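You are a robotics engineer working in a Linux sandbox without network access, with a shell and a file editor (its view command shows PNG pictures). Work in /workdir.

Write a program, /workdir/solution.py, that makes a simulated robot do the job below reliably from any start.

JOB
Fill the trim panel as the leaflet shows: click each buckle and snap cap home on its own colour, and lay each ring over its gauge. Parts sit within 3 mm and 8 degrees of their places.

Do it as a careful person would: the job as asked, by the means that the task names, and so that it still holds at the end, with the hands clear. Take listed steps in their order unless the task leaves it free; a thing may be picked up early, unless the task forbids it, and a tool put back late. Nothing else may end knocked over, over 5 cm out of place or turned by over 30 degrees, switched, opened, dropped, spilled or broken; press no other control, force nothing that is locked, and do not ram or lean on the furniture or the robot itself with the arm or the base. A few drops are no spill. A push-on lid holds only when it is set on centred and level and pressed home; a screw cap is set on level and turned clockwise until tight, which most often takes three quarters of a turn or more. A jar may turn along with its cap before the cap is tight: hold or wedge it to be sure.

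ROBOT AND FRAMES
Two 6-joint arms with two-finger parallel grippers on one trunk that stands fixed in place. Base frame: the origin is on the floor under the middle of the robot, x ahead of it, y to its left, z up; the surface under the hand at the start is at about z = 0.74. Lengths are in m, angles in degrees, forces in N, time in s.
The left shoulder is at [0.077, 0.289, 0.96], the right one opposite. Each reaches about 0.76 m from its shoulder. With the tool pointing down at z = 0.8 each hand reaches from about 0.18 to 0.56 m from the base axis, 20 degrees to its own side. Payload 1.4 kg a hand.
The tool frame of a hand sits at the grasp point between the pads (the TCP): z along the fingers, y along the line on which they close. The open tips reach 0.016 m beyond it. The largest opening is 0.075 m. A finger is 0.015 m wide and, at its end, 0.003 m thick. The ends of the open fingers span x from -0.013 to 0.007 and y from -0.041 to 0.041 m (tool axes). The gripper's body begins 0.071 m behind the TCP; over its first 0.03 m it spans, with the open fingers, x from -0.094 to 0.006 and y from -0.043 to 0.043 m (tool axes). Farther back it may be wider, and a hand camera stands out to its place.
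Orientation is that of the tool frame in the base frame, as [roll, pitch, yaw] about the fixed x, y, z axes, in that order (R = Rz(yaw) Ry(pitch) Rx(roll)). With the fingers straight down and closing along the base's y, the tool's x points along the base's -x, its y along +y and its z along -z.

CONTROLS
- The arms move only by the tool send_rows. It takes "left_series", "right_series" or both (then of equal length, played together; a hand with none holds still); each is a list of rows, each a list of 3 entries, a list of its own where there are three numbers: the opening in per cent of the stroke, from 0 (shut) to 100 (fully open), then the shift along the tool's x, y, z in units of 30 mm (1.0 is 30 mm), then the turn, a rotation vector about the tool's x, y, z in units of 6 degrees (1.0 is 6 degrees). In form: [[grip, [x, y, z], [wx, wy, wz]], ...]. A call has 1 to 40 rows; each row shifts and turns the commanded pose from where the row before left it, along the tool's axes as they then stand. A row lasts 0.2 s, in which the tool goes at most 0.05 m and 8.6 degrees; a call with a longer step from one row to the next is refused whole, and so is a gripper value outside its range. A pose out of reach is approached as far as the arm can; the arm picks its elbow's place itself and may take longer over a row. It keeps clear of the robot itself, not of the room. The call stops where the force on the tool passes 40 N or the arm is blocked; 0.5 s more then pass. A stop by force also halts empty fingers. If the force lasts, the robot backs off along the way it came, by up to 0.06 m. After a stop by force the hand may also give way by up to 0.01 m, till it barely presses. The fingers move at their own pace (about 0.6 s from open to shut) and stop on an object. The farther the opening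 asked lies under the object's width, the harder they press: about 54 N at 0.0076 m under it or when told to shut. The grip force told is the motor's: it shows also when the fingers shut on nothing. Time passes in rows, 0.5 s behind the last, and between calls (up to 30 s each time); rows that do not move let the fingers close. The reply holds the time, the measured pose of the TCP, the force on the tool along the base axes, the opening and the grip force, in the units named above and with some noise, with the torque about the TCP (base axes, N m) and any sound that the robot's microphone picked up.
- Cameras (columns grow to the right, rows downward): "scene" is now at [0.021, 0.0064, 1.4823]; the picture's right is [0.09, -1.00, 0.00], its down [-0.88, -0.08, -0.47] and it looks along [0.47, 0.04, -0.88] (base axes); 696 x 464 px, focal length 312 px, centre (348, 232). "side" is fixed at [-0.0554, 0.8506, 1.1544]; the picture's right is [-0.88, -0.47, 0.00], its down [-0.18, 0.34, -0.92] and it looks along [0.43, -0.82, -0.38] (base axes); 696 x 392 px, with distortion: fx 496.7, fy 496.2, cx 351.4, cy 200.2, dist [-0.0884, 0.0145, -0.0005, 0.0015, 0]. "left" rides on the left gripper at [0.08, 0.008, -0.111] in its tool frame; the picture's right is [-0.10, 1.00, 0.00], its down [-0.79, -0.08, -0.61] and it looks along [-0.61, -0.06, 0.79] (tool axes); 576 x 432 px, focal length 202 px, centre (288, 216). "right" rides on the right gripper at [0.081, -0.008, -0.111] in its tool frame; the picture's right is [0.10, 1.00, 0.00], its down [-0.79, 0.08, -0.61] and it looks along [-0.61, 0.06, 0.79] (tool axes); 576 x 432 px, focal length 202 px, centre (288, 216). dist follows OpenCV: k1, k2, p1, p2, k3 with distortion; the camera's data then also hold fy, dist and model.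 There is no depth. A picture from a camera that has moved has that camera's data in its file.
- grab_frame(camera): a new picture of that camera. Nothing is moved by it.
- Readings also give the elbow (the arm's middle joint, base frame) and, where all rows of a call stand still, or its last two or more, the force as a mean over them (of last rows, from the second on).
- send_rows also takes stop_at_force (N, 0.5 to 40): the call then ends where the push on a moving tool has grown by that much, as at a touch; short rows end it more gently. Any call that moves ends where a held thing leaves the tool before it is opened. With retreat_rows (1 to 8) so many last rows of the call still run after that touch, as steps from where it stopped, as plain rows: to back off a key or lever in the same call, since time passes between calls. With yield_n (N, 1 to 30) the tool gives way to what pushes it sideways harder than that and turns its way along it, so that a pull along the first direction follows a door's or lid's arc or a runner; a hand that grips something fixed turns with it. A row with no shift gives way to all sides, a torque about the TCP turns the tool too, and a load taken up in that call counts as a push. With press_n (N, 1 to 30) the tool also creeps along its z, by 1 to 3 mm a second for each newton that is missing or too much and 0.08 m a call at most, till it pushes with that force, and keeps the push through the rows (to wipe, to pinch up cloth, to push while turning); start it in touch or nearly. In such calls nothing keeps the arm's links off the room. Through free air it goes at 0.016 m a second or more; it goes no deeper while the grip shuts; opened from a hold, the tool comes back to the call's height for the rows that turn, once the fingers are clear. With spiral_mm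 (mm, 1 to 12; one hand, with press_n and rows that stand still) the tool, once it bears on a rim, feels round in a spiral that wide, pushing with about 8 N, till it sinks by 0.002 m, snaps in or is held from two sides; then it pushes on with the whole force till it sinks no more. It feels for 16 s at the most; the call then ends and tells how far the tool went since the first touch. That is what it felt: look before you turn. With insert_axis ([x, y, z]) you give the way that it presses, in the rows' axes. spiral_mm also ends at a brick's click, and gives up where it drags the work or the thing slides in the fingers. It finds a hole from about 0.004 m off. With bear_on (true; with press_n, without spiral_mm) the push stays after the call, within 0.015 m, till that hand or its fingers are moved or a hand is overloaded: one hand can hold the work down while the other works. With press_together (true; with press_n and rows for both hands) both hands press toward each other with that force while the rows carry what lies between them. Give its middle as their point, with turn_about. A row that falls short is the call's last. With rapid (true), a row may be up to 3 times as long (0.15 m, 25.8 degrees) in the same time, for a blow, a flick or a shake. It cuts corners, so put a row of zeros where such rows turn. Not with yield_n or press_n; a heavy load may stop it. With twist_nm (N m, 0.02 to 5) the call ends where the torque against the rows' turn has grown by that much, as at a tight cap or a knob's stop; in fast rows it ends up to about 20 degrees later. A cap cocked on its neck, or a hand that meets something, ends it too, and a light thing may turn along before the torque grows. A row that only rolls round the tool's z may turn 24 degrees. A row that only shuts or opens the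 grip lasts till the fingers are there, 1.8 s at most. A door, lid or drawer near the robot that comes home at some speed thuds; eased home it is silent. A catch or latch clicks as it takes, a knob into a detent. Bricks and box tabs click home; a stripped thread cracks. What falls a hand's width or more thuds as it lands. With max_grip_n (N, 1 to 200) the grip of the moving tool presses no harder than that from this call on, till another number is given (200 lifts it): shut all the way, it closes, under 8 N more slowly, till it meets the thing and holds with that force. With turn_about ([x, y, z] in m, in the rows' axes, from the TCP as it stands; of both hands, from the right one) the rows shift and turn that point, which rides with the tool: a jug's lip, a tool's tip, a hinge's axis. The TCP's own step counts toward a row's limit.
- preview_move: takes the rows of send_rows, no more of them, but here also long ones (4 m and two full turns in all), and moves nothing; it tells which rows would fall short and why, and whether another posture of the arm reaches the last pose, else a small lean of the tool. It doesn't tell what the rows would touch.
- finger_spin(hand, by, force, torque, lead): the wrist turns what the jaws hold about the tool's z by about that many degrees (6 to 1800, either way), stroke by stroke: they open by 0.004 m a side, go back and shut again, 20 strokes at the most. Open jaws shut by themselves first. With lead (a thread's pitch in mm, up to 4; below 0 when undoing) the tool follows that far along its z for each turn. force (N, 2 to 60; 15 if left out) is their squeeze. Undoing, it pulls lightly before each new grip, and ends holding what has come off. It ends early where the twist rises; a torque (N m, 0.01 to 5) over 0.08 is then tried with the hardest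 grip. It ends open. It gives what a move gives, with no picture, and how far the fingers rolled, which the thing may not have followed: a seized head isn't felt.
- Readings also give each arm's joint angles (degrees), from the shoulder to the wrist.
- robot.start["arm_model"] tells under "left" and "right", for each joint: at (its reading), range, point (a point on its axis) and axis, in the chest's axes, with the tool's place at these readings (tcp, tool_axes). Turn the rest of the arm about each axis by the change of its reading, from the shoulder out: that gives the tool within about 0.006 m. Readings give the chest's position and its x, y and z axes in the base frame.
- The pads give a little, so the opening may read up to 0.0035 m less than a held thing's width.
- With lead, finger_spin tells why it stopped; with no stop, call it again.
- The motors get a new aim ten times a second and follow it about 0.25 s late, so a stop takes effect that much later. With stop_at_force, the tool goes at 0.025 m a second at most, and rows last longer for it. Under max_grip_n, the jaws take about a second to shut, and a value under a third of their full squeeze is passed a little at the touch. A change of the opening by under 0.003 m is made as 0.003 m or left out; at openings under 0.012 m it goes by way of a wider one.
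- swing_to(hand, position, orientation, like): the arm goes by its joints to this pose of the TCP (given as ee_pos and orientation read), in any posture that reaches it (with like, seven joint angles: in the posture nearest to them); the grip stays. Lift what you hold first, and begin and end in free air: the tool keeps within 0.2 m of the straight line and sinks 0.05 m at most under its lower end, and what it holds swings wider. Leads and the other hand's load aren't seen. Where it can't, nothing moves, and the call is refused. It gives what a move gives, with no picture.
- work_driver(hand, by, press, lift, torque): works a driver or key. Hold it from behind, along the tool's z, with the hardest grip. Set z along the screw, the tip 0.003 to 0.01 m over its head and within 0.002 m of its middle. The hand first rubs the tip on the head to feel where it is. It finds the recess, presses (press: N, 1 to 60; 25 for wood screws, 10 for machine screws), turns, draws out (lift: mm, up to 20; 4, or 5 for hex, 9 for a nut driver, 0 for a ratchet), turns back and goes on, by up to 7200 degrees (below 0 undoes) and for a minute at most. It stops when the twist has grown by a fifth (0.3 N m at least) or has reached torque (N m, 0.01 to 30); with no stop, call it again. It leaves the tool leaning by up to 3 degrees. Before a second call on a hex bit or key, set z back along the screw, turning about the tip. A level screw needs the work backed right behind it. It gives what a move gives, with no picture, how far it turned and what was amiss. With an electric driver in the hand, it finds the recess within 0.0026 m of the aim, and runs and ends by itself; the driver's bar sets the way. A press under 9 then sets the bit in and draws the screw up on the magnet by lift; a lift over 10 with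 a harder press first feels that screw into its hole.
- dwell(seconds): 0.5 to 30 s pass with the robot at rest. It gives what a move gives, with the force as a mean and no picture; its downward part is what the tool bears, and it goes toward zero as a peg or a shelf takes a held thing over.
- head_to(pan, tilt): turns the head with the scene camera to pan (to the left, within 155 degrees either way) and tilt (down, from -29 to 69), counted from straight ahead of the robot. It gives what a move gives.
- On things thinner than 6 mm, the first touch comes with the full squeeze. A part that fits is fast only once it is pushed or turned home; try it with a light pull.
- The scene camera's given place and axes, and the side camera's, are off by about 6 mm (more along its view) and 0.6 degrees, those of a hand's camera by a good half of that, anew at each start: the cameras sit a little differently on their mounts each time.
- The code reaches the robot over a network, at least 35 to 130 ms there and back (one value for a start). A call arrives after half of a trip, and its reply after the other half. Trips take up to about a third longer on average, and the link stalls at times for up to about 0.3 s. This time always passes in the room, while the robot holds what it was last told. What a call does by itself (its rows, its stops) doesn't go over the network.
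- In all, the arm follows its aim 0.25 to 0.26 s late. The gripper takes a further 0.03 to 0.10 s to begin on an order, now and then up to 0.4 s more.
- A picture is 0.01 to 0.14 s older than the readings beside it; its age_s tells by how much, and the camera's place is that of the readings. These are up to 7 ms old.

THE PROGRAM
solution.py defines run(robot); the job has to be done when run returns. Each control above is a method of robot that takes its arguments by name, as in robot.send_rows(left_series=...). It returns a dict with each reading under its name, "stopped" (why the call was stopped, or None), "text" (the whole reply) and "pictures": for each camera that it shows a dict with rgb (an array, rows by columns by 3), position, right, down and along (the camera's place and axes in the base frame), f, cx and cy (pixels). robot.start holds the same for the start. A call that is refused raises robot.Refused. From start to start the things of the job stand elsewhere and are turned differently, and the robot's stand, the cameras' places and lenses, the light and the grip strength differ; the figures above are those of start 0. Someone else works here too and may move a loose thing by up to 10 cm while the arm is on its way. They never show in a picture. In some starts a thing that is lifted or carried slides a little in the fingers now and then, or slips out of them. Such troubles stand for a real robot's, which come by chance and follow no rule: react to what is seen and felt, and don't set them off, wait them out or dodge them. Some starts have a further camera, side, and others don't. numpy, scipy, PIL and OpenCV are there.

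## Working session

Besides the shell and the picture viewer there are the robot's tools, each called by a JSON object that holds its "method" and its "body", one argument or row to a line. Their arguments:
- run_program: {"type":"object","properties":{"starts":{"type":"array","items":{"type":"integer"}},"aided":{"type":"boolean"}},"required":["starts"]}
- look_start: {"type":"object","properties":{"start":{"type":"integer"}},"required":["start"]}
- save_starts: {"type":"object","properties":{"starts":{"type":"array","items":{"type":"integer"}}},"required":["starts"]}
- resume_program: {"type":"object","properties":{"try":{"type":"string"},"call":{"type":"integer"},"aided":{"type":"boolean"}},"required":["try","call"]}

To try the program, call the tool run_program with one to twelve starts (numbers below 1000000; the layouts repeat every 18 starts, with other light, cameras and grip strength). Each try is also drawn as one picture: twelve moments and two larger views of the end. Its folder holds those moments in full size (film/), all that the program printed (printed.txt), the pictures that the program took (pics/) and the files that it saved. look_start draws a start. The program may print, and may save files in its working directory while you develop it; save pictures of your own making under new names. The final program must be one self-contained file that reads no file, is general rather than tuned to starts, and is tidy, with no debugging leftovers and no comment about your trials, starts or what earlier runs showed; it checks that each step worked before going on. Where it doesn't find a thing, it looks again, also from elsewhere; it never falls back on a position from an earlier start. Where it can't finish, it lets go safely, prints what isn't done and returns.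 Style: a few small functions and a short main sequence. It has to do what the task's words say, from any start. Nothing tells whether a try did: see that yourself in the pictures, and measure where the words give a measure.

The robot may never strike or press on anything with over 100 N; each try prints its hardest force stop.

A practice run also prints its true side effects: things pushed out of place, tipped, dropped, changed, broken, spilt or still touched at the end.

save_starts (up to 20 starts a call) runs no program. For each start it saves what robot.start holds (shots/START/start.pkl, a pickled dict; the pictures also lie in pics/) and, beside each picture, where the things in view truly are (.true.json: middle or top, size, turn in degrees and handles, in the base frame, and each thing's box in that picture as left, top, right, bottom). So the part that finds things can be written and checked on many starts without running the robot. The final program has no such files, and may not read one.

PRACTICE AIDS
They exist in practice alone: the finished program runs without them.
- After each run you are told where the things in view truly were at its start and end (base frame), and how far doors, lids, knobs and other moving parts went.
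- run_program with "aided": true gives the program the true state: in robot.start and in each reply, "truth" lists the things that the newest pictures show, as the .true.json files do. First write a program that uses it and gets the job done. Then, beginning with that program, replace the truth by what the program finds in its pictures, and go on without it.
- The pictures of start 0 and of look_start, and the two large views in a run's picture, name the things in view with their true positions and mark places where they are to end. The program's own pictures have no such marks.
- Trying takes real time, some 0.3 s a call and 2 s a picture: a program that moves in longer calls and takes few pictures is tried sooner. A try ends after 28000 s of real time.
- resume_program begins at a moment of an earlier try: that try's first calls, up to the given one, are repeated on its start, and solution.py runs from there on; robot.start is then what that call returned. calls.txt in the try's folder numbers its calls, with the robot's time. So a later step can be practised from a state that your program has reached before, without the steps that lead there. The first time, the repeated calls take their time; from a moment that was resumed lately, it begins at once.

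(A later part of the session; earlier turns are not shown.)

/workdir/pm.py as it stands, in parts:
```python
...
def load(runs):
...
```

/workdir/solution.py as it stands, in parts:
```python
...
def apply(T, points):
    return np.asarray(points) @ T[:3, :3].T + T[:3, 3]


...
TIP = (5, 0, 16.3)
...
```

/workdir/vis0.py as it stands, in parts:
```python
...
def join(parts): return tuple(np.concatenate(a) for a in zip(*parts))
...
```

View /workdir/v/a.png

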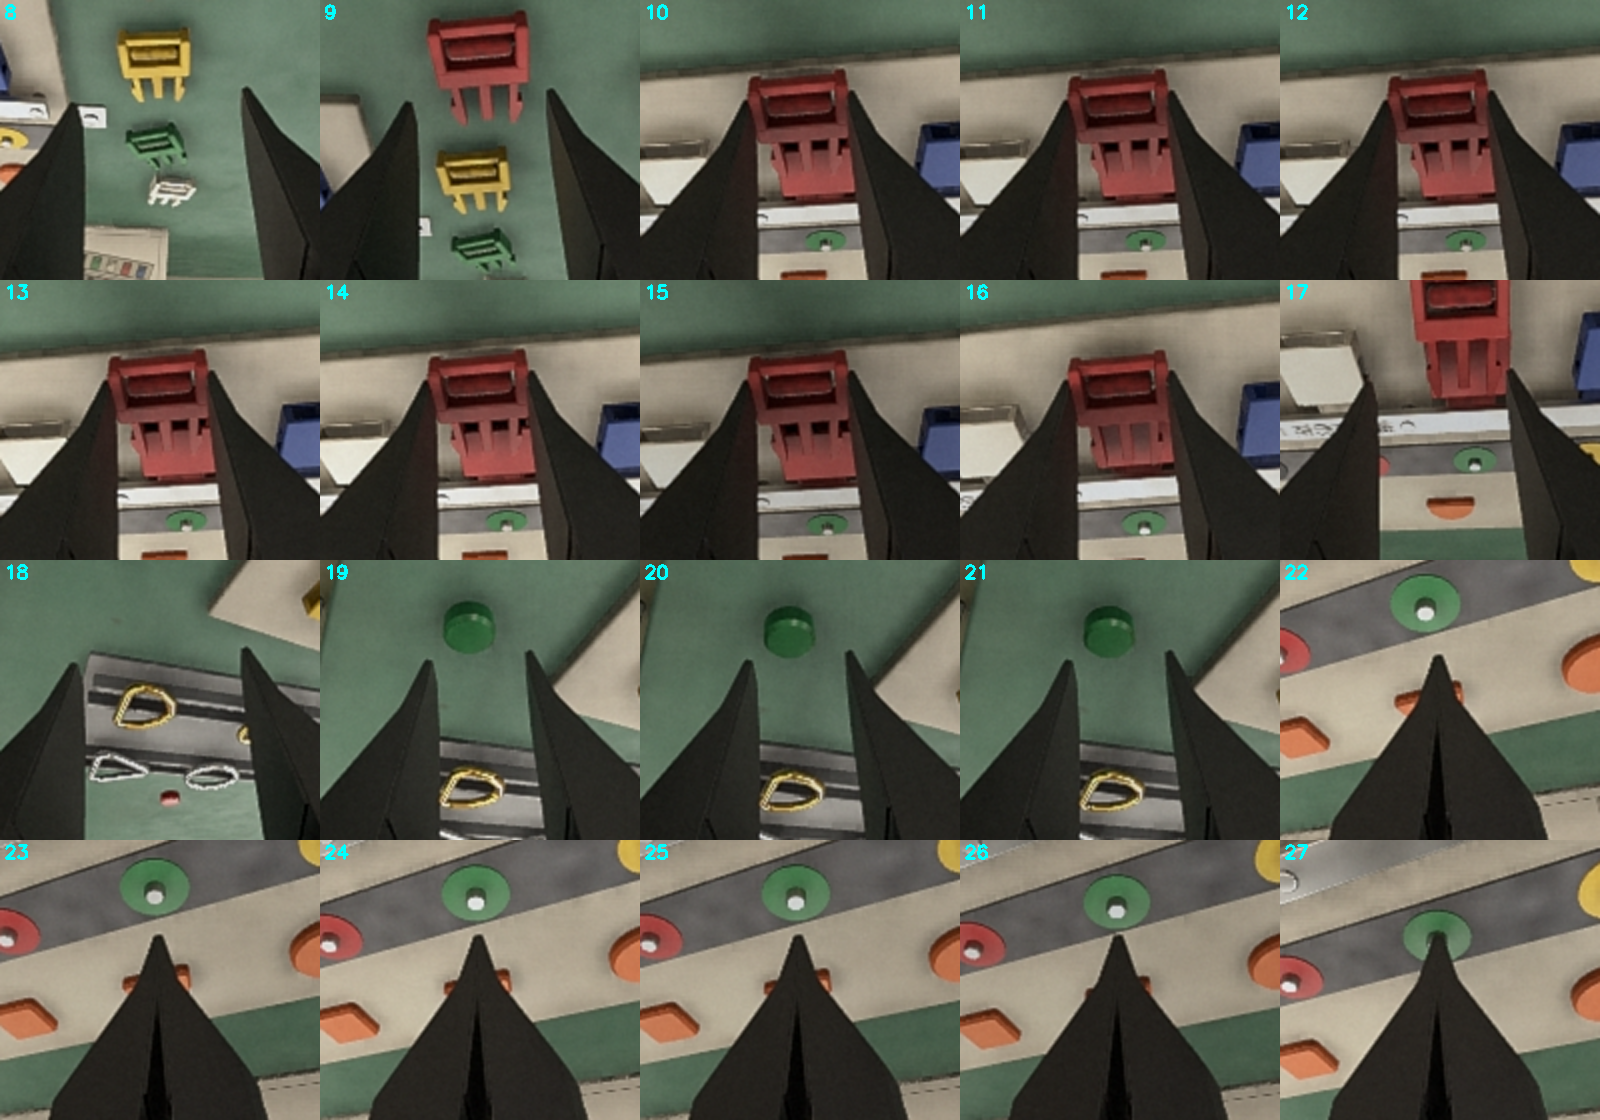

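```bash
cd /workdir; cat > vm.py <<'E'
from solution import *
import sys
P,L,M=pickle.load(open('runs/%s/log.pkl'%sys.argv[1],'rb')); a,b=int(sys.argv[2]),int(sys.argv[3])
f=lambda v:' '.join('%6.2f'%x for x in v)
for m in M:
    if a<=m['nlog']<=b: print(m['nlog'],'n%-2d'%m['n'],'dq',f(m['q']-m['q0']),'| lag',f(m['aim']-m['q']),'| tip',' '.join('%.1f'%x for x in apply(m['pose'],TIP)),'w%.0f'%(1000*m['reply'][m['side']+'_width']))
print(m['q'])
E
python vm.py 015_start0 9 15; python vm.py 015_start0 19 27
```

```text
9 n1  dq   0.35   2.21  -0.03   0.07  -0.07   3.29 | lag   0.18   0.71   0.76   0.66  -0.64   0.71 | tip -113.2 262.7 45.7 w49
9 n6  dq  -0.08   7.23   0.05   0.12  -0.01   0.10 | lag  -0.14   0.56  -0.13  -0.01  -0.08   0.11 | tip -135.8 261.6 15.5 w49
10 n1  dq  -0.02   3.19   0.03   0.03   0.01  -0.00 | lag   0.02   0.63  -0.33  -0.03  -0.01   0.00 | tip -148.6 260.5 2.2 w49
10 n1  dq   0.09   0.69  -0.02  -0.01   0.01   0.10 | lag  -0.09   0.93  -0.28   0.01  -0.01  -0.10 | tip -151.0 260.5 -0.4 w49
10 n1  dq   0.00   0.02   0.01  -0.00  -0.00   0.00 | lag  -0.09   0.91  -0.29   0.01  -0.00  -0.10 | tip -151.1 260.5 -0.4 w35
10 n9  dq  -0.00 -11.20  -0.05  -0.14   0.10  -0.00 | lag   0.00  -0.90  -0.25   0.14  -0.10   0.00 | tip -114.6 262.7 44.4 w35
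10 n10 dq -31.25  12.22 -16.80   7.99  -3.18 -23.81 | lag  -0.37   0.69  -0.62   0.73  -0.77  -0.93 | tip -99.1 86.0 46.0 w35
10 n5  dq   0.11   5.69   0.51   0.02  -0.00  -0.10 | lag  -0.08   1.78   0.57   0.16  -0.22  -0.83 | tip -116.8 95.4 15.3 w35
11 n1  dq   0.11  -0.04  -0.07   0.04   0.20   0.10 | lag  -0.11  -0.01  -0.23   0.72   0.64  -0.10 | tip -116.4 96.2 15.0 w35
12 n1  dq   0.06   0.01  -0.01  -0.01   0.07   0.01 | lag  -0.06  -0.06  -0.29   0.01   0.93  -0.01 | tip -116.6 96.2 14.7 w35
13 n1  dq   0.01   0.01  -0.01  -0.01   0.09   0.00 | lag  -0.01  -0.06  -0.29   0.01   0.92  -0.00 | tip -116.8 96.1 14.6 w35
14 n1  dq  -0.03   0.00  -0.00  -0.00   0.02  -0.00 | lag   0.03  -0.05  -0.30   0.00   0.91   0.00 | tip -117.0 95.9 14.5 w35
15 n1  dq   0.03  -0.01  -0.00   0.00   0.09   0.00 | lag  -0.03  -0.04  -0.30  -0.00   0.76  -0.00 | tip -117.0 95.7 14.5 w35
15 n1  dq  -0.03   0.53  -0.16   0.02  -0.08  -0.00 | lag   0.03   2.72  -0.14  -0.02   0.08   0.00 | tip -118.8 96.4 11.9 w35
[-15.22  28.48 108.97  18.39  -0.59  -0.3 ]
19 n1  dq  -0.02  -0.13   0.14   0.05   0.11   0.10 | lag   0.00  -1.80   1.04   1.01   1.69   0.62 | tip -152.7 -196.0 47.5 w34
19 n3  dq  -0.07   4.31   0.40  -0.01   0.29   0.00 | lag   0.07   1.33   0.65   1.02   1.40   0.12 | tip -161.0 -183.4 11.5 w34
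20 n1  dq   0.03  -0.02  -0.05   0.46  -0.01   0.00 | lag  -0.03  -0.03  -0.25   0.87   1.39  -0.00 | tip -161.5 -180.6 10.4 w34
21 n1  dq   0.02   0.02  -0.05   0.04   0.03  -0.01 | lag  -0.02  -0.07  -0.25   0.83   1.41   0.01 | tip -161.5 -180.2 9.8 w34
22 n1  dq   0.02   0.00  -0.01  -0.01  -0.01   0.00 | lag  -0.02  -0.05  -0.29   0.93   1.45  -0.00 | tip -161.4 -180.1 9.6 w34
22 n1  dq   0.04   1.28  -0.01  -0.10  -0.21  -0.10 | lag  -0.04   1.47  -0.29   0.10   0.21   0.10 | tip -163.1 -176.0 -0.6 w34
22 n1  dq   0.18   0.18  -0.88   0.63   0.01   0.10 | lag  -0.22   1.29   0.60  -0.52   0.21  -0.00 | tip -161.3 -176.4 0.8 w0
22 n5  dq   0.16  -4.89  -0.10  -0.00  -0.02   0.01 | lag  -0.16  -2.34  -0.20   0.00   0.02  -0.01 | tip -152.5 -190.4 39.9 w0
22 n13 dq  42.53 -11.46  19.71  -8.31  -0.38  -2.41 | lag  -0.01  -1.91   1.14  -0.52   0.82  -0.43 | tip 38.1 97.3 47.5 w0
22 n3  dq  -0.29   4.07   0.20  -0.39   0.40   0.00 | lag  -0.53   1.36   0.94   0.41   0.97   0.07 | tip 26.8 100.0 18.2 w0
23 n1  dq   0.21   0.01  -0.11   0.38   1.00   0.00 | lag  -0.21  -0.06  -0.19   1.38   1.07  -0.00 | tip 26.2 97.7 20.1 w0
24 n1  dq   0.06  -0.03   0.03   0.65   0.11  -0.00 | lag  -0.06  -0.02  -0.33   1.54   1.02   0.00 | tip 23.0 98.9 20.0 w0
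25 n1  dq   0.00   0.02  -0.05   0.05  -0.00  -0.00 | lag  -0.00  -0.07  -0.25   1.61   1.04   0.00 | tip 22.8 98.4 20.0 w0
26 n1  dq   0.04  -0.00  -0.05   0.94   0.09   0.00 | lag  -0.04  -0.05  -0.25   0.78   0.91  -0.00 | tip 19.1 99.6 20.1 w0
27 n1  dq  -0.01  -0.00  -0.05   0.06   0.00  -0.00 | lag   0.01  -0.05  -0.25  -0.06   0.97   0.00 | tip 19.0 99.4 20.3 w0
27 n1  dq  -0.02   1.75   0.01  -0.02  -0.19  -0.00 | lag   0.02   1.28  -0.31   0.02   0.19   0.00 | tip 13.3 101.3 7.8 w0
27 n1  dq   0.01   0.17  -0.03  -0.02  -0.00   0.00 | lag  -0.01   1.55  -0.27   0.02   0.00  -0.00 | tip 13.1 101.5 6.7 w0
[-15.22  28.48 108.97  18.39  -0.59  -0.3 ]
```

```bash
cd /workdir; sed -n 68,84p runs/015_start0/calls.txt | cut -c1-150
```

```text
68 108.6 s send_rows
69 110.0 s send_rows
70 110.0 s grab_frame
71 111.5 s send_rows
72 111.5 s grab_frame
73 113.0 s send_rows
74 113.0 s grab_frame
75 114.6 s send_rows
76 115.5 s send_rows
77 116.9 s send_rows
78 118.7 s send_rows
79 122.1 s send_rows
80 123.4 s send_rows
81 123.5 s grab_frame
82 125.0 s send_rows
83 125.0 s grab_frame
84 126.5 s send_rows
```

```bash
cd /workdir; ls; ls runs; wc -l src/*; cat src/a_kin.py src/b_models.py
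```

```text
T0.pkl
T1.pkl
ba.py
ba2.py
ba3.py
cams.pkl
e1.py
e2.py
e3.py
e4.py
fing.py
k1.py
kc.py
kc2.py
kc3.py
kin.py
ks.py
lib0.py
old
pics
pm.py
pm2.py
reach.py
rect.py
runs
sc.py
sc2.py
sc3.py
shots
solution.py
src
start0
t.py
t1.py
t2.py
v
vis0.py
vl.py
vm.py
x1.py
x2.py
x3.py
x4.py
x5.py
x6.py
xl.py
xlib.py
z.py
002_start1
003_start0
004_start0
005_start13
006_start0
007_start0
008_start0
008_start1
009_start0
010_start0
011_start0
012_start0
012_start15
012_start6
013_start0
014_start1
014_start13
014_start14
014_start16
014_start2
014_start25
014_start29
014_start5
014_start8
014_start9
015_start0
   94 src/a_kin.py
  184 src/b_models.py
  199 src/c_vision.py
  186 src/d_hand.py
   95 src/e_cell.py
   66 src/f_skills.py
  824 total
import cv2
import numpy as np
from numpy.linalg import inv, norm, solve

# ---------------------------------------------------------------- geometry

def shift(x=0.0, y=0.0, z=0.0):
    T = np.eye(4)
    T[:3, 3] = x, y, z
    return T


def spin(x=0.0, y=0.0, z=0.0):
    """Turn given as a rotation vector."""
    T = np.eye(4)
    T[:3, :3] = cv2.Rodrigues(np.radians([x, y, z], dtype=float))[0]
    return T


def twist(v):
    return shift(*v[:3]) @ spin(*v[3:])


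def untwist(T):
    R = T[:3, :3]
    axis = np.array([R[2, 1] - R[1, 2], R[0, 2] - R[2, 0], R[1, 0] - R[0, 1]]) / 2
    angle = np.degrees(np.arctan2(norm(axis), (np.trace(R) - 1) / 2))
    return np.r_[T[:3, 3], axis * angle / max(norm(axis), 1e-12)]


def apply(T, points):
    return np.asarray(points) @ T[:3, :3].T + T[:3, 3]


def between(A, B, share):
    """The pose at this share of the straight way from A to B."""
    return A @ twist(share * untwist(inv(A) @ B))


def derivative(function, x, step=1e-3):
    """How the pose function(x) twists, in its own axes, with each entry of x."""
    back = inv(function(x))
    return np.array([untwist(back @ function(x + step * e)) / step for e in np.eye(len(x))]).T


def facing(yaw=0.0, tilt=0.0):
    """Tool axes with the fingers down, turned by yaw and leaning forward by tilt."""
    return spin(z=yaw) @ spin(y=180 - tilt)


# ---------------------------------------------------------------- arms

UPPER_ARM, FOREARM, WRIST, PALM, ASIDE = 264.0, 252.24, 74.0, 166.3, 44.0
ARM_BASE = {"left": (60, 300, 960), "right": (60, -300, 960)}


def forward(q):
    """Pose of the TCP, seen from the arm's base, at the joint angles q."""
    T = spin(z=q[0]) @ shift(x=20) @ spin(y=q[1]) @ shift(z=UPPER_ARM) @ spin(y=q[2]) @ shift(z=FOREARM)
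    return T @ spin(y=q[3]) @ shift(z=WRIST) @ spin(x=q[4]) @ spin(z=q[5]) @ shift(ASIDE, 0, PALM)


def backward(T):
    """Joint angles for a pose of the TCP; the elbow's is negative where the pose is too far."""
    wrist = apply(T, (-ASIDE, 0, -PALM))
    yaw = np.degrees(np.arctan2(wrist[1], wrist[0]))
    R = (spin(z=-yaw) @ T)[:3, :3]
    pitch, side = np.arctan2(R[0, 2], R[2, 2]) % (2 * np.pi), -np.degrees(np.arcsin(R[1, 2]))
    out, up = norm(wrist[:2]) - 20 - WRIST * np.sin(pitch), wrist[2] - WRIST * np.cos(pitch)
    c = (out ** 2 + up ** 2 - UPPER_ARM ** 2 - FOREARM ** 2) / (2 * UPPER_ARM * FOREARM)
    elbow = np.arccos(max(c, -1)) if c < 1 else -np.arccosh(c)
    shoulder = np.arctan2(out, up) - np.arctan2(FOREARM * np.sin(elbow), UPPER_ARM + FOREARM * np.cos(elbow))
    x = (spin(y=np.degrees(pitch)) @ spin(x=side))[:3, :3].T @ R[:, 0]
    return np.array([yaw, *np.degrees([shoulder, elbow, pitch - shoulder - elbow]), side,
                     np.degrees(np.arctan2(x[1], x[0]))])


def read_pose(reply, side):
    roll, pitch, yaw = reply[side + "_orientation"]
    place = 1000 * np.array(reply[side + "_ee_pos"]) - ARM_BASE[side]
    return shift(*place) @ spin(z=yaw) @ spin(y=pitch) @ spin(x=roll)


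def rows_along(poses, grip):
    """Rows of send_rows that lead through the poses, none of them too long."""
    rows = []
    for A, B in zip(poses, poses[1:]):
        way = untwist(inv(A) @ B)
        count = int(max(norm(way[:3]) / 48, norm(way[3:]) / 8.3)) + 1
        for i in range(count):
            step = untwist(inv(between(A, B, i / count)) @ between(A, B, (i + 1) / count))
            rows.append([grip, (step[:3] / 30).tolist(), (step[3:] / 6).tolist()])
    return rows

# ---------------------------------------------------------------- what things look like

PAINT = {name: np.array(rgb, np.float32) for name, rgb in dict(
    table=(100, 127, 108), panel=(180, 170, 152), tray=(130, 124, 122), strip=(100, 98, 100), orange=(200, 115, 70),
    blue=(52, 70, 130), red=(160, 48, 48), white=(200, 198, 185), green=(52, 118, 64), black=(55, 53, 52),
    yellow=(190, 160, 50), gold=(185, 155, 75), silver=(195, 192, 185), dark=(0, 0, 0)).items()}
SHADES = dict(table=(0.55, 0.75, 1), panel=(0.8, 1), tray=(0.85, 1.1), orange=(1,), white=(0.9, 1.15), black=(0.5, 1.1),
              **dict.fromkeys(("blue", "red", "green", "yellow"), (0.4, 0.7, 1, 1.3)))
TABLE_Z, RAIL_Z = -3.0, 11.5
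SOCKETS = {c: (-81.5, 66.0 * (2.5 - i)) for i, c in enumerate("blue red white green black yellow".split())}
STUDS = {c: (18.4, 66.1 * (2.5 - i)) for i, c in enumerate("yellow green red black blue white".split())}
GAUGES = {s: (77.5, 80.1 * (2 - i)) for i, s in enumerate("round D square triangle oval".split())}


def arc(radius, start=0, end=360, x=0.0, y=0.0):
    angles = np.radians(np.linspace(start, end, 37))
    return np.c_[x + radius * np.cos(angles), y + radius * np.sin(angles)]


def box(x0, x1, y0, y1):
    return np.array([(x0, y0), (x1, y0), (x1, y1), (x0, y1), (x0, y0)], float)


def rounded(corners, radius):
    """Closed anticlockwise line at this distance round the corners."""
    cloud = np.concatenate([arc(radius) + corner for corner in corners]).astype(np.float32)
    hull = cv2.convexHull(cloud)[:, 0].astype(float)
    return np.vstack([hull, hull[:1]])


def trace(line, spacing):
    """Evenly spaced points of a line, and its direction at each."""
    line = np.asarray(line, float)
    steps = np.diff(line, axis=0)
    run = np.r_[0, np.cumsum(norm(steps, axis=1))]
    count = max(1, round(run[-1] / spacing))
    at = (np.arange(count) + 0.5) * run[-1] / count
    i = np.searchsorted(run, at) - 1
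    along = steps[i] / norm(steps[i], axis=1, keepdims=True)
    return line[i] + along * (at - run[i])[:, None], along


def edges(line, spacing, profile, inside, outside):
    """Edge points of a body to the left of a flat line. Of the profile's (outward, height) a picture shows the
    outermost. Gives these places, the edge's direction, its outward normal and the colours on both sides."""
    points, along = (np.pad(a, ((0, 0), (0, 1))) for a in trace(line, spacing))
    outward = np.cross(along, (0, 0, 1))
    profile = np.array(profile, float)[np.arange(8) % len(profile)]
    places = points[:, None] + outward[:, None] * profile[:, :1] + profile[:, 1:] * (0, 0, 1)
    return places, along, outward, np.tile([PAINT[inside], PAINT[outside]], (len(points), 1, 1))


def joined(models):
    return tuple(np.concatenate(arrays) for arrays in zip(*models))


GAUGE_LINES = {
    "round": arc(16.8),
    "D": np.vstack([(-10.9, -15.8), arc(15.8, -90, 90, -4.5), (-10.9, 15.8), (-10.9, -15.8)]),
    "square": box(-13.5, 13.5, -13.5, 13.5),
    "triangle": np.array([(-11.9, -20.7), (24, 0), (-11.9, 20.7), (-11.9, -20.7)]),
    "oval": rounded([(0, -11.8), (0, 11.8)], 6.9)}


def panel_model():
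    parts = [edges(box(-117.1, 117.1, -209.5, 209.5), 14, [(0, 0)], "panel", "table"),
             edges(box(2.4, 34.2, -200, 200), 14, [(0, 0.6), (0, 1.9)], "strip", "panel")]
    for colour, (x, y) in SOCKETS.items():
        for side in ([(x + 2, y - 17.8), (x + 30, y - 17.8)], [(x + 30, y + 17.8), (x + 2, y + 17.8)]):
            parts.append(edges(side, 6, [(0, 0.7), (0, 12)], colour, "panel"))
    for colour, (x, y) in STUDS.items():
        parts.append(edges(arc(13.2, x=x, y=y), 7, [(0, 3)], colour, "strip"))
    for shape, place in GAUGES.items():
        parts.append(edges(GAUGE_LINES[shape] + place, 8, [(0, 0), (0, 5.2), (-1.4, 6.6)], "orange", "panel"))
    return joined(parts)


def mirrored(*lines):
    return [half for line in lines for half in (np.array(line, float), (np.array(line) * (1, -1))[::-1])]


def tongue_model(colour, prongs=True):
    """A buckle's tongue: the prongs point along x from the front of its body."""
    body, bar = [(0, 0), (0, 10.3)], [(0, 3.1), (0, 7.9)]
    parts = [edges(line, 2.5, body, colour, "table") for line in mirrored([(-23, -17.1), (-1, -17.1)])]
    parts += [edges([(-24.7, 11), (-24.7, -11)], 4, bar, colour, "table")]
    parts += [edges(line, 3, bar[1:], colour, "dark") for line in ([(-24.7, 11), (-24.7, -11)], [(-21, -10), (-21, 10)])]
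    parts += [edges(line, 3.5, body[1:], colour, "dark")
              for line in [[(-8.3, 10), (-8.3, -10)], *mirrored([(-9, -12.8), (-20, -12.8)])]]
    if prongs:
        parts += [edges(line, 2.5, body, colour, "table") for line in mirrored([(0, -16.5), (0, -14)], [(0, -8), (0, -4)])]
        parts += [edges(line, 2.5, bar, colour, "table") for line in [[(21, -2), (21, 2)], *mirrored(
            [(5, -12.8), (10, -12.8)], [(14, -14.9), (22, -12.4)], [(22, -9.6), (8, -9.6)], [(8, -2.3), (19, -2.3)])]]
    return joined(parts)


def cap_model(colour):
    return edges(arc(9.4), 2.2, [(0, 0.3), (0, 8.2), (-1.4, 9.6)], colour, "table")


RING_PAINTS = dict(round="silver", D="gold", square="black", triangle="silver", oval="gold")
RING_LINES = {
    "round": arc(20.1),
    "D": rounded([(-9.55, -14.7), (-9.55, 14.7), *(arc(14.7, -90, 90) * (1.12, 1) - (6.6, 0))], 5.15),
    "square": rounded(box(-9.95, 9.95, -9.95, 9.95), 6.7),
    "triangle": rounded([(-9.2, -15.9), (18.4, 0), (-9.2, 15.9)], 6.0),
    "oval": rounded([(0, -11.55), (0, 11.55)], 10.5)}


def ring_model(shape):
    """Of a shiny wire, only the bright core shows."""
    paint, line = RING_PAINTS[shape], RING_LINES[shape]
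    profile = arc(2.55 if paint == "black" else 1.8, -80, 80, y=2.5)[1::5]
    return joined([edges(side, 3.2, profile, paint, "tray") for side in (line, line[::-1])])


PANEL = panel_model()
TIP = (5, 0, 16.3)
FINGER = np.array([(5.69, 21.27, -45.01), (5.55, 7.44, -11.67), (5.39, 2.82, 14.96),
                   (4.86, 0.4, 16.48), (-7.53, -0.18, 13.75), (-44.65, 1.66, -29.18)])


def finger_lines(width):
    return [(FINGER + (0, width / 2, 0)) * (1, side, 1) for side in (-1, 1)]


def finger_model(width):
    parts = []
    for side, line in zip((-1, 1), finger_lines(width)):
        for piece, outward in ((line[:3], side), (line[3:], -side)):
            points, along = trace(piece, 4)
            parts.append((points[:, None], along, np.tile((0.0, outward, 0), (len(points), 1)),
                          np.tile([PAINT["dark"], PAINT["tray"]], (len(points), 1, 1))))
    return joined(parts)




class Part:
    """A loose part. Its frame lies at its underside; pose is where it was last seen, goal where it belongs.
    grips are (place along x, turn) for the fingers, tip their height, turns the turns that leave it the same."""
    levels, turns, grips, holes = (TABLE_Z,), (0,), ((0, 0),), ()

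    def __init__(self, name, paint, model, goal):
        self.name, self.paint, self.model, self.goal = name, paint, model, goal
        self.pose, self.done, self.mirages = None, False, []
        self.hull = np.vstack([np.insert(self.outline * 1.1, 2, z, axis=1) for z in (0, 2 * self.top)])
        self.grasps = [(self.grasp(x, turn, tilt), tilt) for x, turn in self.grips for tilt in range(8, 45, 4)]

    def grasp(self, x, turn, tilt):
        T = facing(turn, tilt) @ shift(z=-10.5)
        return shift(x, 0, self.tip - apply(T, TIP)[2]) @ T

    def width(self, grasp):
        return np.ptp(self.outline @ grasp[:2, 1]) + 5 * isinstance(self, Ring)


class Tongue(Part):
    grips, tip, top, holes = ((-13, 0),), 1.5, 7, [box(-13, -9.5, -12, 12)]
    outline = np.vstack(mirrored([(-28, -17.1), (0, -17.1), (0, -13), (12, -14.5), (22, -12), (22, -9), (0, -9),
                                  (0, -2.5), (19, -2.5)]))

    def __init__(self, colour):
        super().__init__(colour + " buckle", colour, tongue_model(colour), shift(*SOCKETS[colour], 0.7))


class Cap(Part):
    turns, tip, top, outline = range(0, 360, 15), 2.5, 5.5, arc(9.4)

    def __init__(self, colour):
        super().__init__(colour + " cap", colour, cap_model(colour), shift(*STUDS[colour], 3))


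class Ring(Part):
    levels, tip, top = (RAIL_Z, TABLE_Z), -2.0, 2.5

    def __init__(self, shape):
        self.outline = RING_LINES[shape]
        self.turns = range(0, 360, dict(round=15, square=90, triangle=120, oval=180, D=360)[shape])
        self.grips = dict(round=[(0, 0)], square=[(0, 0), (-7, 0)], oval=[(0, 0)],
                          triangle=[(-9.2, 0), (0, 30), (0, -30)], D=[(-8, t) for t in range(-24, 25, 12)])[shape]
        super().__init__(shape + " ring", RING_PAINTS[shape], ring_model(shape), shift(*GAUGES[shape], 0))
```

```bash
cd /workdir; cat src/c_vision.py
```

```text
# ---------------------------------------------------------------- seeing

def sample(image, uv, quality=cv2.INTER_CUBIC):
    return cv2.remap(image, uv.astype(np.float32), None, quality, borderMode=cv2.BORDER_REPLICATE)


def camera_pose(picture):
    u, _, v = np.linalg.svd(np.array([picture["right"], picture["down"], picture["along"]]).T)
    T = shift(*1000 * np.array(picture["position"]))
    T[:3, :3] = u @ v
    return T


class View:
    """A picture, balanced on the table's green, with its camera's pose and the pixels that don't count."""

    def __init__(self, picture, pose):
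        image = picture["rgb"].astype(np.float32)
        r, g, b = np.moveaxis(image, -1, 0)
        table = (g > 1.1 * r) & (g > 1.04 * b) & (g > 70) & (b > 0.9 * r)
        self.gain = PAINT["table"] / (np.median(image[table], axis=0) if table.mean() > 0.01 else 1.3 * PAINT["table"])
        self.image = image * self.gain
        self.f, self.centre, self.pose = picture["f"], np.array([picture["cx"], picture["cy"]]) - 0.5, pose
        self.hidden = np.pad(np.zeros(np.subtract(g.shape, 8), np.uint8), 4, constant_values=1)

    def pixels(self, points):
        return self.f * points[..., :2] / np.maximum(points[..., 2:], 5) + self.centre

    def hide(self, points, margin=2):
        """Leave out what lies behind these points of the camera's frame."""
        hull = cv2.convexHull(np.round(self.pixels(points.reshape(-1, 3))).astype(np.int32))
        cv2.fillConvexPoly(self.hidden, hull, 1)
        cv2.polylines(self.hidden, [hull], True, 1, 2 * margin)

    def shows(self, uv):
        return sample(self.hidden, uv, cv2.INTER_NEAREST) == 0


def silhouette(view, model, T):
    """For a model at T before the camera: its edge points, their pixels, and the outward normals in the picture."""
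    places, along, outward, _ = model
    seen = apply(T, places)
    across = np.cross(seen[:, 0], along @ T[:3, :3].T)
    across *= np.where((across * (outward @ T[:3, :3].T)).sum(1) > 0, 1, -1)[:, None]
    points = places[np.arange(len(seen)), np.einsum("nkj,nj->nk", seen, across).argmax(1)]
    return points, view.pixels(apply(T, points)), across[:, :2] / norm(across[:, :2], axis=1, keepdims=True)


def contrast(view, model):
    """For each edge, the mix of colours that rises from its outside to its inside. Shade on the table is left out."""
    inside, outside = np.minimum(model[3], 255 * view.gain).transpose(1, 0, 2)
    green = PAINT["table"] / norm(PAINT["table"])
    on_table = (model[3][:, 1] == PAINT["table"]).all(1, keepdims=True)
    step = inside - outside - on_table * np.outer((inside - outside) @ green, green)
    size = norm(step, axis=1, keepdims=True) + 1
    return step / size * np.clip(35 / size, 1, 2.5)


def rise(change, colour_step):
    """How strongly a change of colour speaks for an edge; a change of another kind than expected counts less."""
    return np.maximum((change * colour_step).sum(-1), 0.3 * norm(change, axis=-1))


def find_edges(view, uv, normal, colour_step, span):
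    """How far along its normal each edge shows, within span pixels, and how much to trust it."""
    reach = np.arange(-span - 0.5, span + 0.51, 0.25)
    line = uv[:, None] + normal[:, None] * reach[:, None]
    colours = sum(sample(view.image, line + k * normal[:, None, ::-1] * (-1, 1)) for k in (-1, 0, 1)) / 3
    slope = rise(cv2.GaussianBlur(colours[:, :-4] - colours[:, 4:], (7, 1), 1.3), colour_step[:, None])
    before, peak, after, reach = slope[:, :-2], slope[:, 1:-1], slope[:, 2:], reach[3:-3]
    worth = np.where((peak >= before) & (peak >= after), peak, 0) * np.exp(-0.5 * (reach / span) ** 2)
    best = np.arange(len(uv)), worth.argmax(1)
    offset = reach[best[1]] + 0.125 * (before - after)[best] / np.minimum((before + after - 2 * peak)[best], -1e-3)
    visible = view.shows(line[:, [0, len(reach) // 2, -1]]).all(1)
    return offset, np.clip((worth[best] - 3) / 12, 0, 1) * visible, visible


def hunt(view, model, T, cov, tries=1500):
    """Rough pose: of many poses drawn round T, the one whose edges show best."""
    soft, draw = cv2.GaussianBlur(view.image, (0, 0), 1.5), np.random.default_rng(0)
    points, _, normal = silhouette(view, model, T)
    step, root, best = contrast(view, model), np.linalg.cholesky(cov + 1e-6 * np.eye(6)), np.zeros((1, 6))
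    for spread, count in ((1.3, tries), (0.4, tries // 2), (0.15, tries // 4)):
        drawn = np.vstack([best, best[draw.integers(len(best), size=count)] + spread * draw.normal(size=(count, 6))])
        poses = np.array([T @ twist(root @ d) for d in drawn])
        uv = view.pixels(points @ poses[:, :3, :3].transpose(0, 2, 1) + poses[:, None, :3, 3])
        change = sample(soft, uv - 1.5 * normal, cv2.INTER_LINEAR) - sample(soft, uv + 1.5 * normal, cv2.INTER_LINEAR)
        score = ((np.minimum(rise(change, step), 15) + np.clip((change * step).sum(-1), -5, 5)) * view.shows(uv)).sum(1)
        best = drawn[np.argsort(2 * (drawn ** 2).sum(1) - score)[:8]]
    return T @ twist(root @ best[0])


def align(view, model, T, cov, search=False, noise=0.6):
    """Lay a model, expected at T before the camera, on the picture's edges. cov is the doubt about T in its own axes.
    Gives the pose, what the picture tells about it (as inverse covariance) and the share of edges that agree."""
    pose, prior = hunt(view, model, T, cov) if search else T, inv(cov + 1e-6 * np.eye(6))
    for span in (4, 4, 3, 2.5, 2, 2):
        points, uv, normal = silhouette(view, model, pose)
        offset, trust, visible = find_edges(view, uv, normal, contrast(view, model), span)
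        seen = apply(pose, points)
        depth = np.maximum(seen[:, 2:], 5)
        slope = view.f / depth * np.c_[normal, -(normal * seen[:, :2] / depth).sum(1)] @ pose[:3, :3]
        J, astray, move = np.c_[slope, np.radians(np.cross(points, slope))], untwist(inv(T) @ pose), np.zeros(6)
        for _ in range(4):
            weight = trust / (1 + ((offset - J @ move) / (span / 4)) ** 2) / noise ** 2
            told = J.T @ (J * weight[:, None])
            move = solve(told + prior, J.T @ (weight * offset) - prior @ astray)
        pose = pose @ twist(move)
    agree = (abs(offset - J @ move) < 0.8) & (trust > 0.1)
    return pose, told, agree.sum() / max(visible.sum(), 0.25 * len(uv))


class Map:
    """A view laid flat on a level plane, with the rows along x and the columns along y."""

    def __init__(self, view, region, z, step):
        self.step, self.white = step, 255 * view.gain
        self.x, self.y = np.meshgrid(np.arange(*region[:2], step), np.arange(*region[2:], step), indexing="ij")
        uv = view.pixels(apply(inv(view.pose), np.dstack([self.x, self.y, np.full(self.x.shape, z)])))
        self.shown, self.image = view.shows(uv), sample(view.image, uv)
        tones = tone(self.image)
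        near = {name: sum(1 / (norm(tones - tone(np.minimum(PAINT[name] * shade, self.white)), axis=-1) ** 2 + 0.003) ** 2
                          for shade in shades) for name, shades in SHADES.items()}
        self.like = {name: (n / sum(near.values()) * self.shown).astype(np.float32) for name, n in near.items()}

    def ridges(self, paint):
        """How much thin wires of this paint stand out, from -1 to 1."""
        level = self.image @ np.float32(dict(gold=(0.5, 0.5, -1), silver=(0.3, 0, 0.7), black=(-0.6, -0.3, -0.6))[paint])
        return np.tanh((level - cv2.GaussianBlur(level, (0, 0), 7 / self.step)) / 45) * self.shown

    def stencil(self, lines, yaw, solid=True):
        """How much of each pixel these shapes cover, and weights for a window round them."""
        size = int((max(norm(line, axis=1).max() for line in lines) + 12) / self.step)
        shape = np.zeros((8 * size + 4, 8 * size + 4), np.uint8)
        corners = [np.round(4 * (line @ spin(z=yaw)[:2, :2].T / self.step + size) + 1.5)[:, ::-1].astype(np.int32)
                   for line in lines]
        cv2.fillPoly(shape, corners, 1) if solid else cv2.polylines(shape, corners, True, 1, int(18 / self.step))
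        window = cv2.distanceTransform(1 - shape, cv2.DIST_L2, 3) * self.step / 4 < 11
        shape, window = (cv2.resize(mask.astype(np.float32), None, fx=0.25, fy=0.25, interpolation=cv2.INTER_AREA)
                         for mask in (shape, window))
        return cv2.GaussianBlur(shape, (0, 0), 1.2 / self.step), window / window.sum()

    def peaks(self, scores, yaws, count):
        """The highest of these scores, well apart, each with its level pose."""
        best, found = np.max(scores, axis=0), []
        for _ in range(count):
            at = np.unravel_index(best.argmax(), best.shape)
            yaw = yaws[np.argmax([score[at] for score in scores])]
            found.append((best[at], shift(self.x[at], self.y[at]) @ spin(z=yaw)))
            best[np.hypot(self.x - self.x[at], self.y - self.y[at]) < 20] = -1
        return found

    def matches(self, part, avoid, count=2):
        """The places that look most like the part, apart from the places to avoid."""
        allowed = self.shown & np.all([np.hypot(self.x - x, self.y - y) > reach for x, y, reach in avoid], axis=0)
        on_panel = (abs(self.x) < 120) & (abs(self.y) < 212)
        ground = self.like["table"] + self.like["tray"] + self.like["panel"] * on_panel + ~self.shown
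        solid, yaws = not isinstance(part, Ring), np.arange(0, [*part.turns, 360][1] - 5, 10.0)
        clue = self.like[part.paint] if solid else self.ridges(part.paint)
        setting = np.minimum(cv2.GaussianBlur(ground, (0, 0), 20 / self.step) + 0.5, 1 - 0.3 * on_panel) * allowed
        return self.peaks([correlation(clue, *self.stencil([part.outline, *part.holes], yaw, solid)) * setting for yaw in yaws],
                          yaws, count)


def correlation(image, shape, window):
    shape = shape - (shape * window).sum()
    spread = cv2.filter2D(image ** 2, -1, window) - cv2.filter2D(image, -1, window) ** 2
    return cv2.filter2D(image, -1, shape * window) / np.sqrt((spread + 0.05) * (shape ** 2 * window).sum())


def tone(rgb):
    """Colour as two hues and a brightness that counts less, as shade changes it."""
    r, g, b = np.moveaxis(np.log(np.maximum(rgb, 0) + 20), -1, 0)
    return np.stack([r - g, (r + g) / 2 - b, (r + g + b) / 7], -1)


def doubt(*spreads):
    return np.diag(np.square(spreads, dtype=float))


def carried(cov, T):
    """The doubt about a pose A, as the doubt about A @ T."""
    J = derivative(lambda x: twist(x) @ T, np.zeros(6))
    return J @ cov @ J.T


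def find_panel(picture):
    """The panel's pose in the robot's frame from a picture of the head camera, or None."""
    view = View(picture, camera_pose(picture))
    flat = Map(view, (200, 900, -500, 500), 748, 2.5)
    gauges, yaws = [GAUGE_LINES[s] + (0, y) for s, (_, y) in GAUGES.items()], np.arange(-40, 41, 2.0)
    scores = [correlation(flat.like["orange"], *flat.stencil(gauges, yaw)) for yaw in yaws]
    row = flat.peaks(scores, yaws, 1)[0][1]
    rough = inv(view.pose) @ row @ shift(-77.5, 0, 740 - TABLE_Z)
    cov = carried(doubt(6, 6, 10, 0.6, 0.6, 0.6), rough) + doubt(3, 3, 1, 0.1, 0.1, 1)
    pose, _, share = align(view, PANEL, rough, cov, search=True)
    return view.pose @ pose if share > 0.4 else None
```

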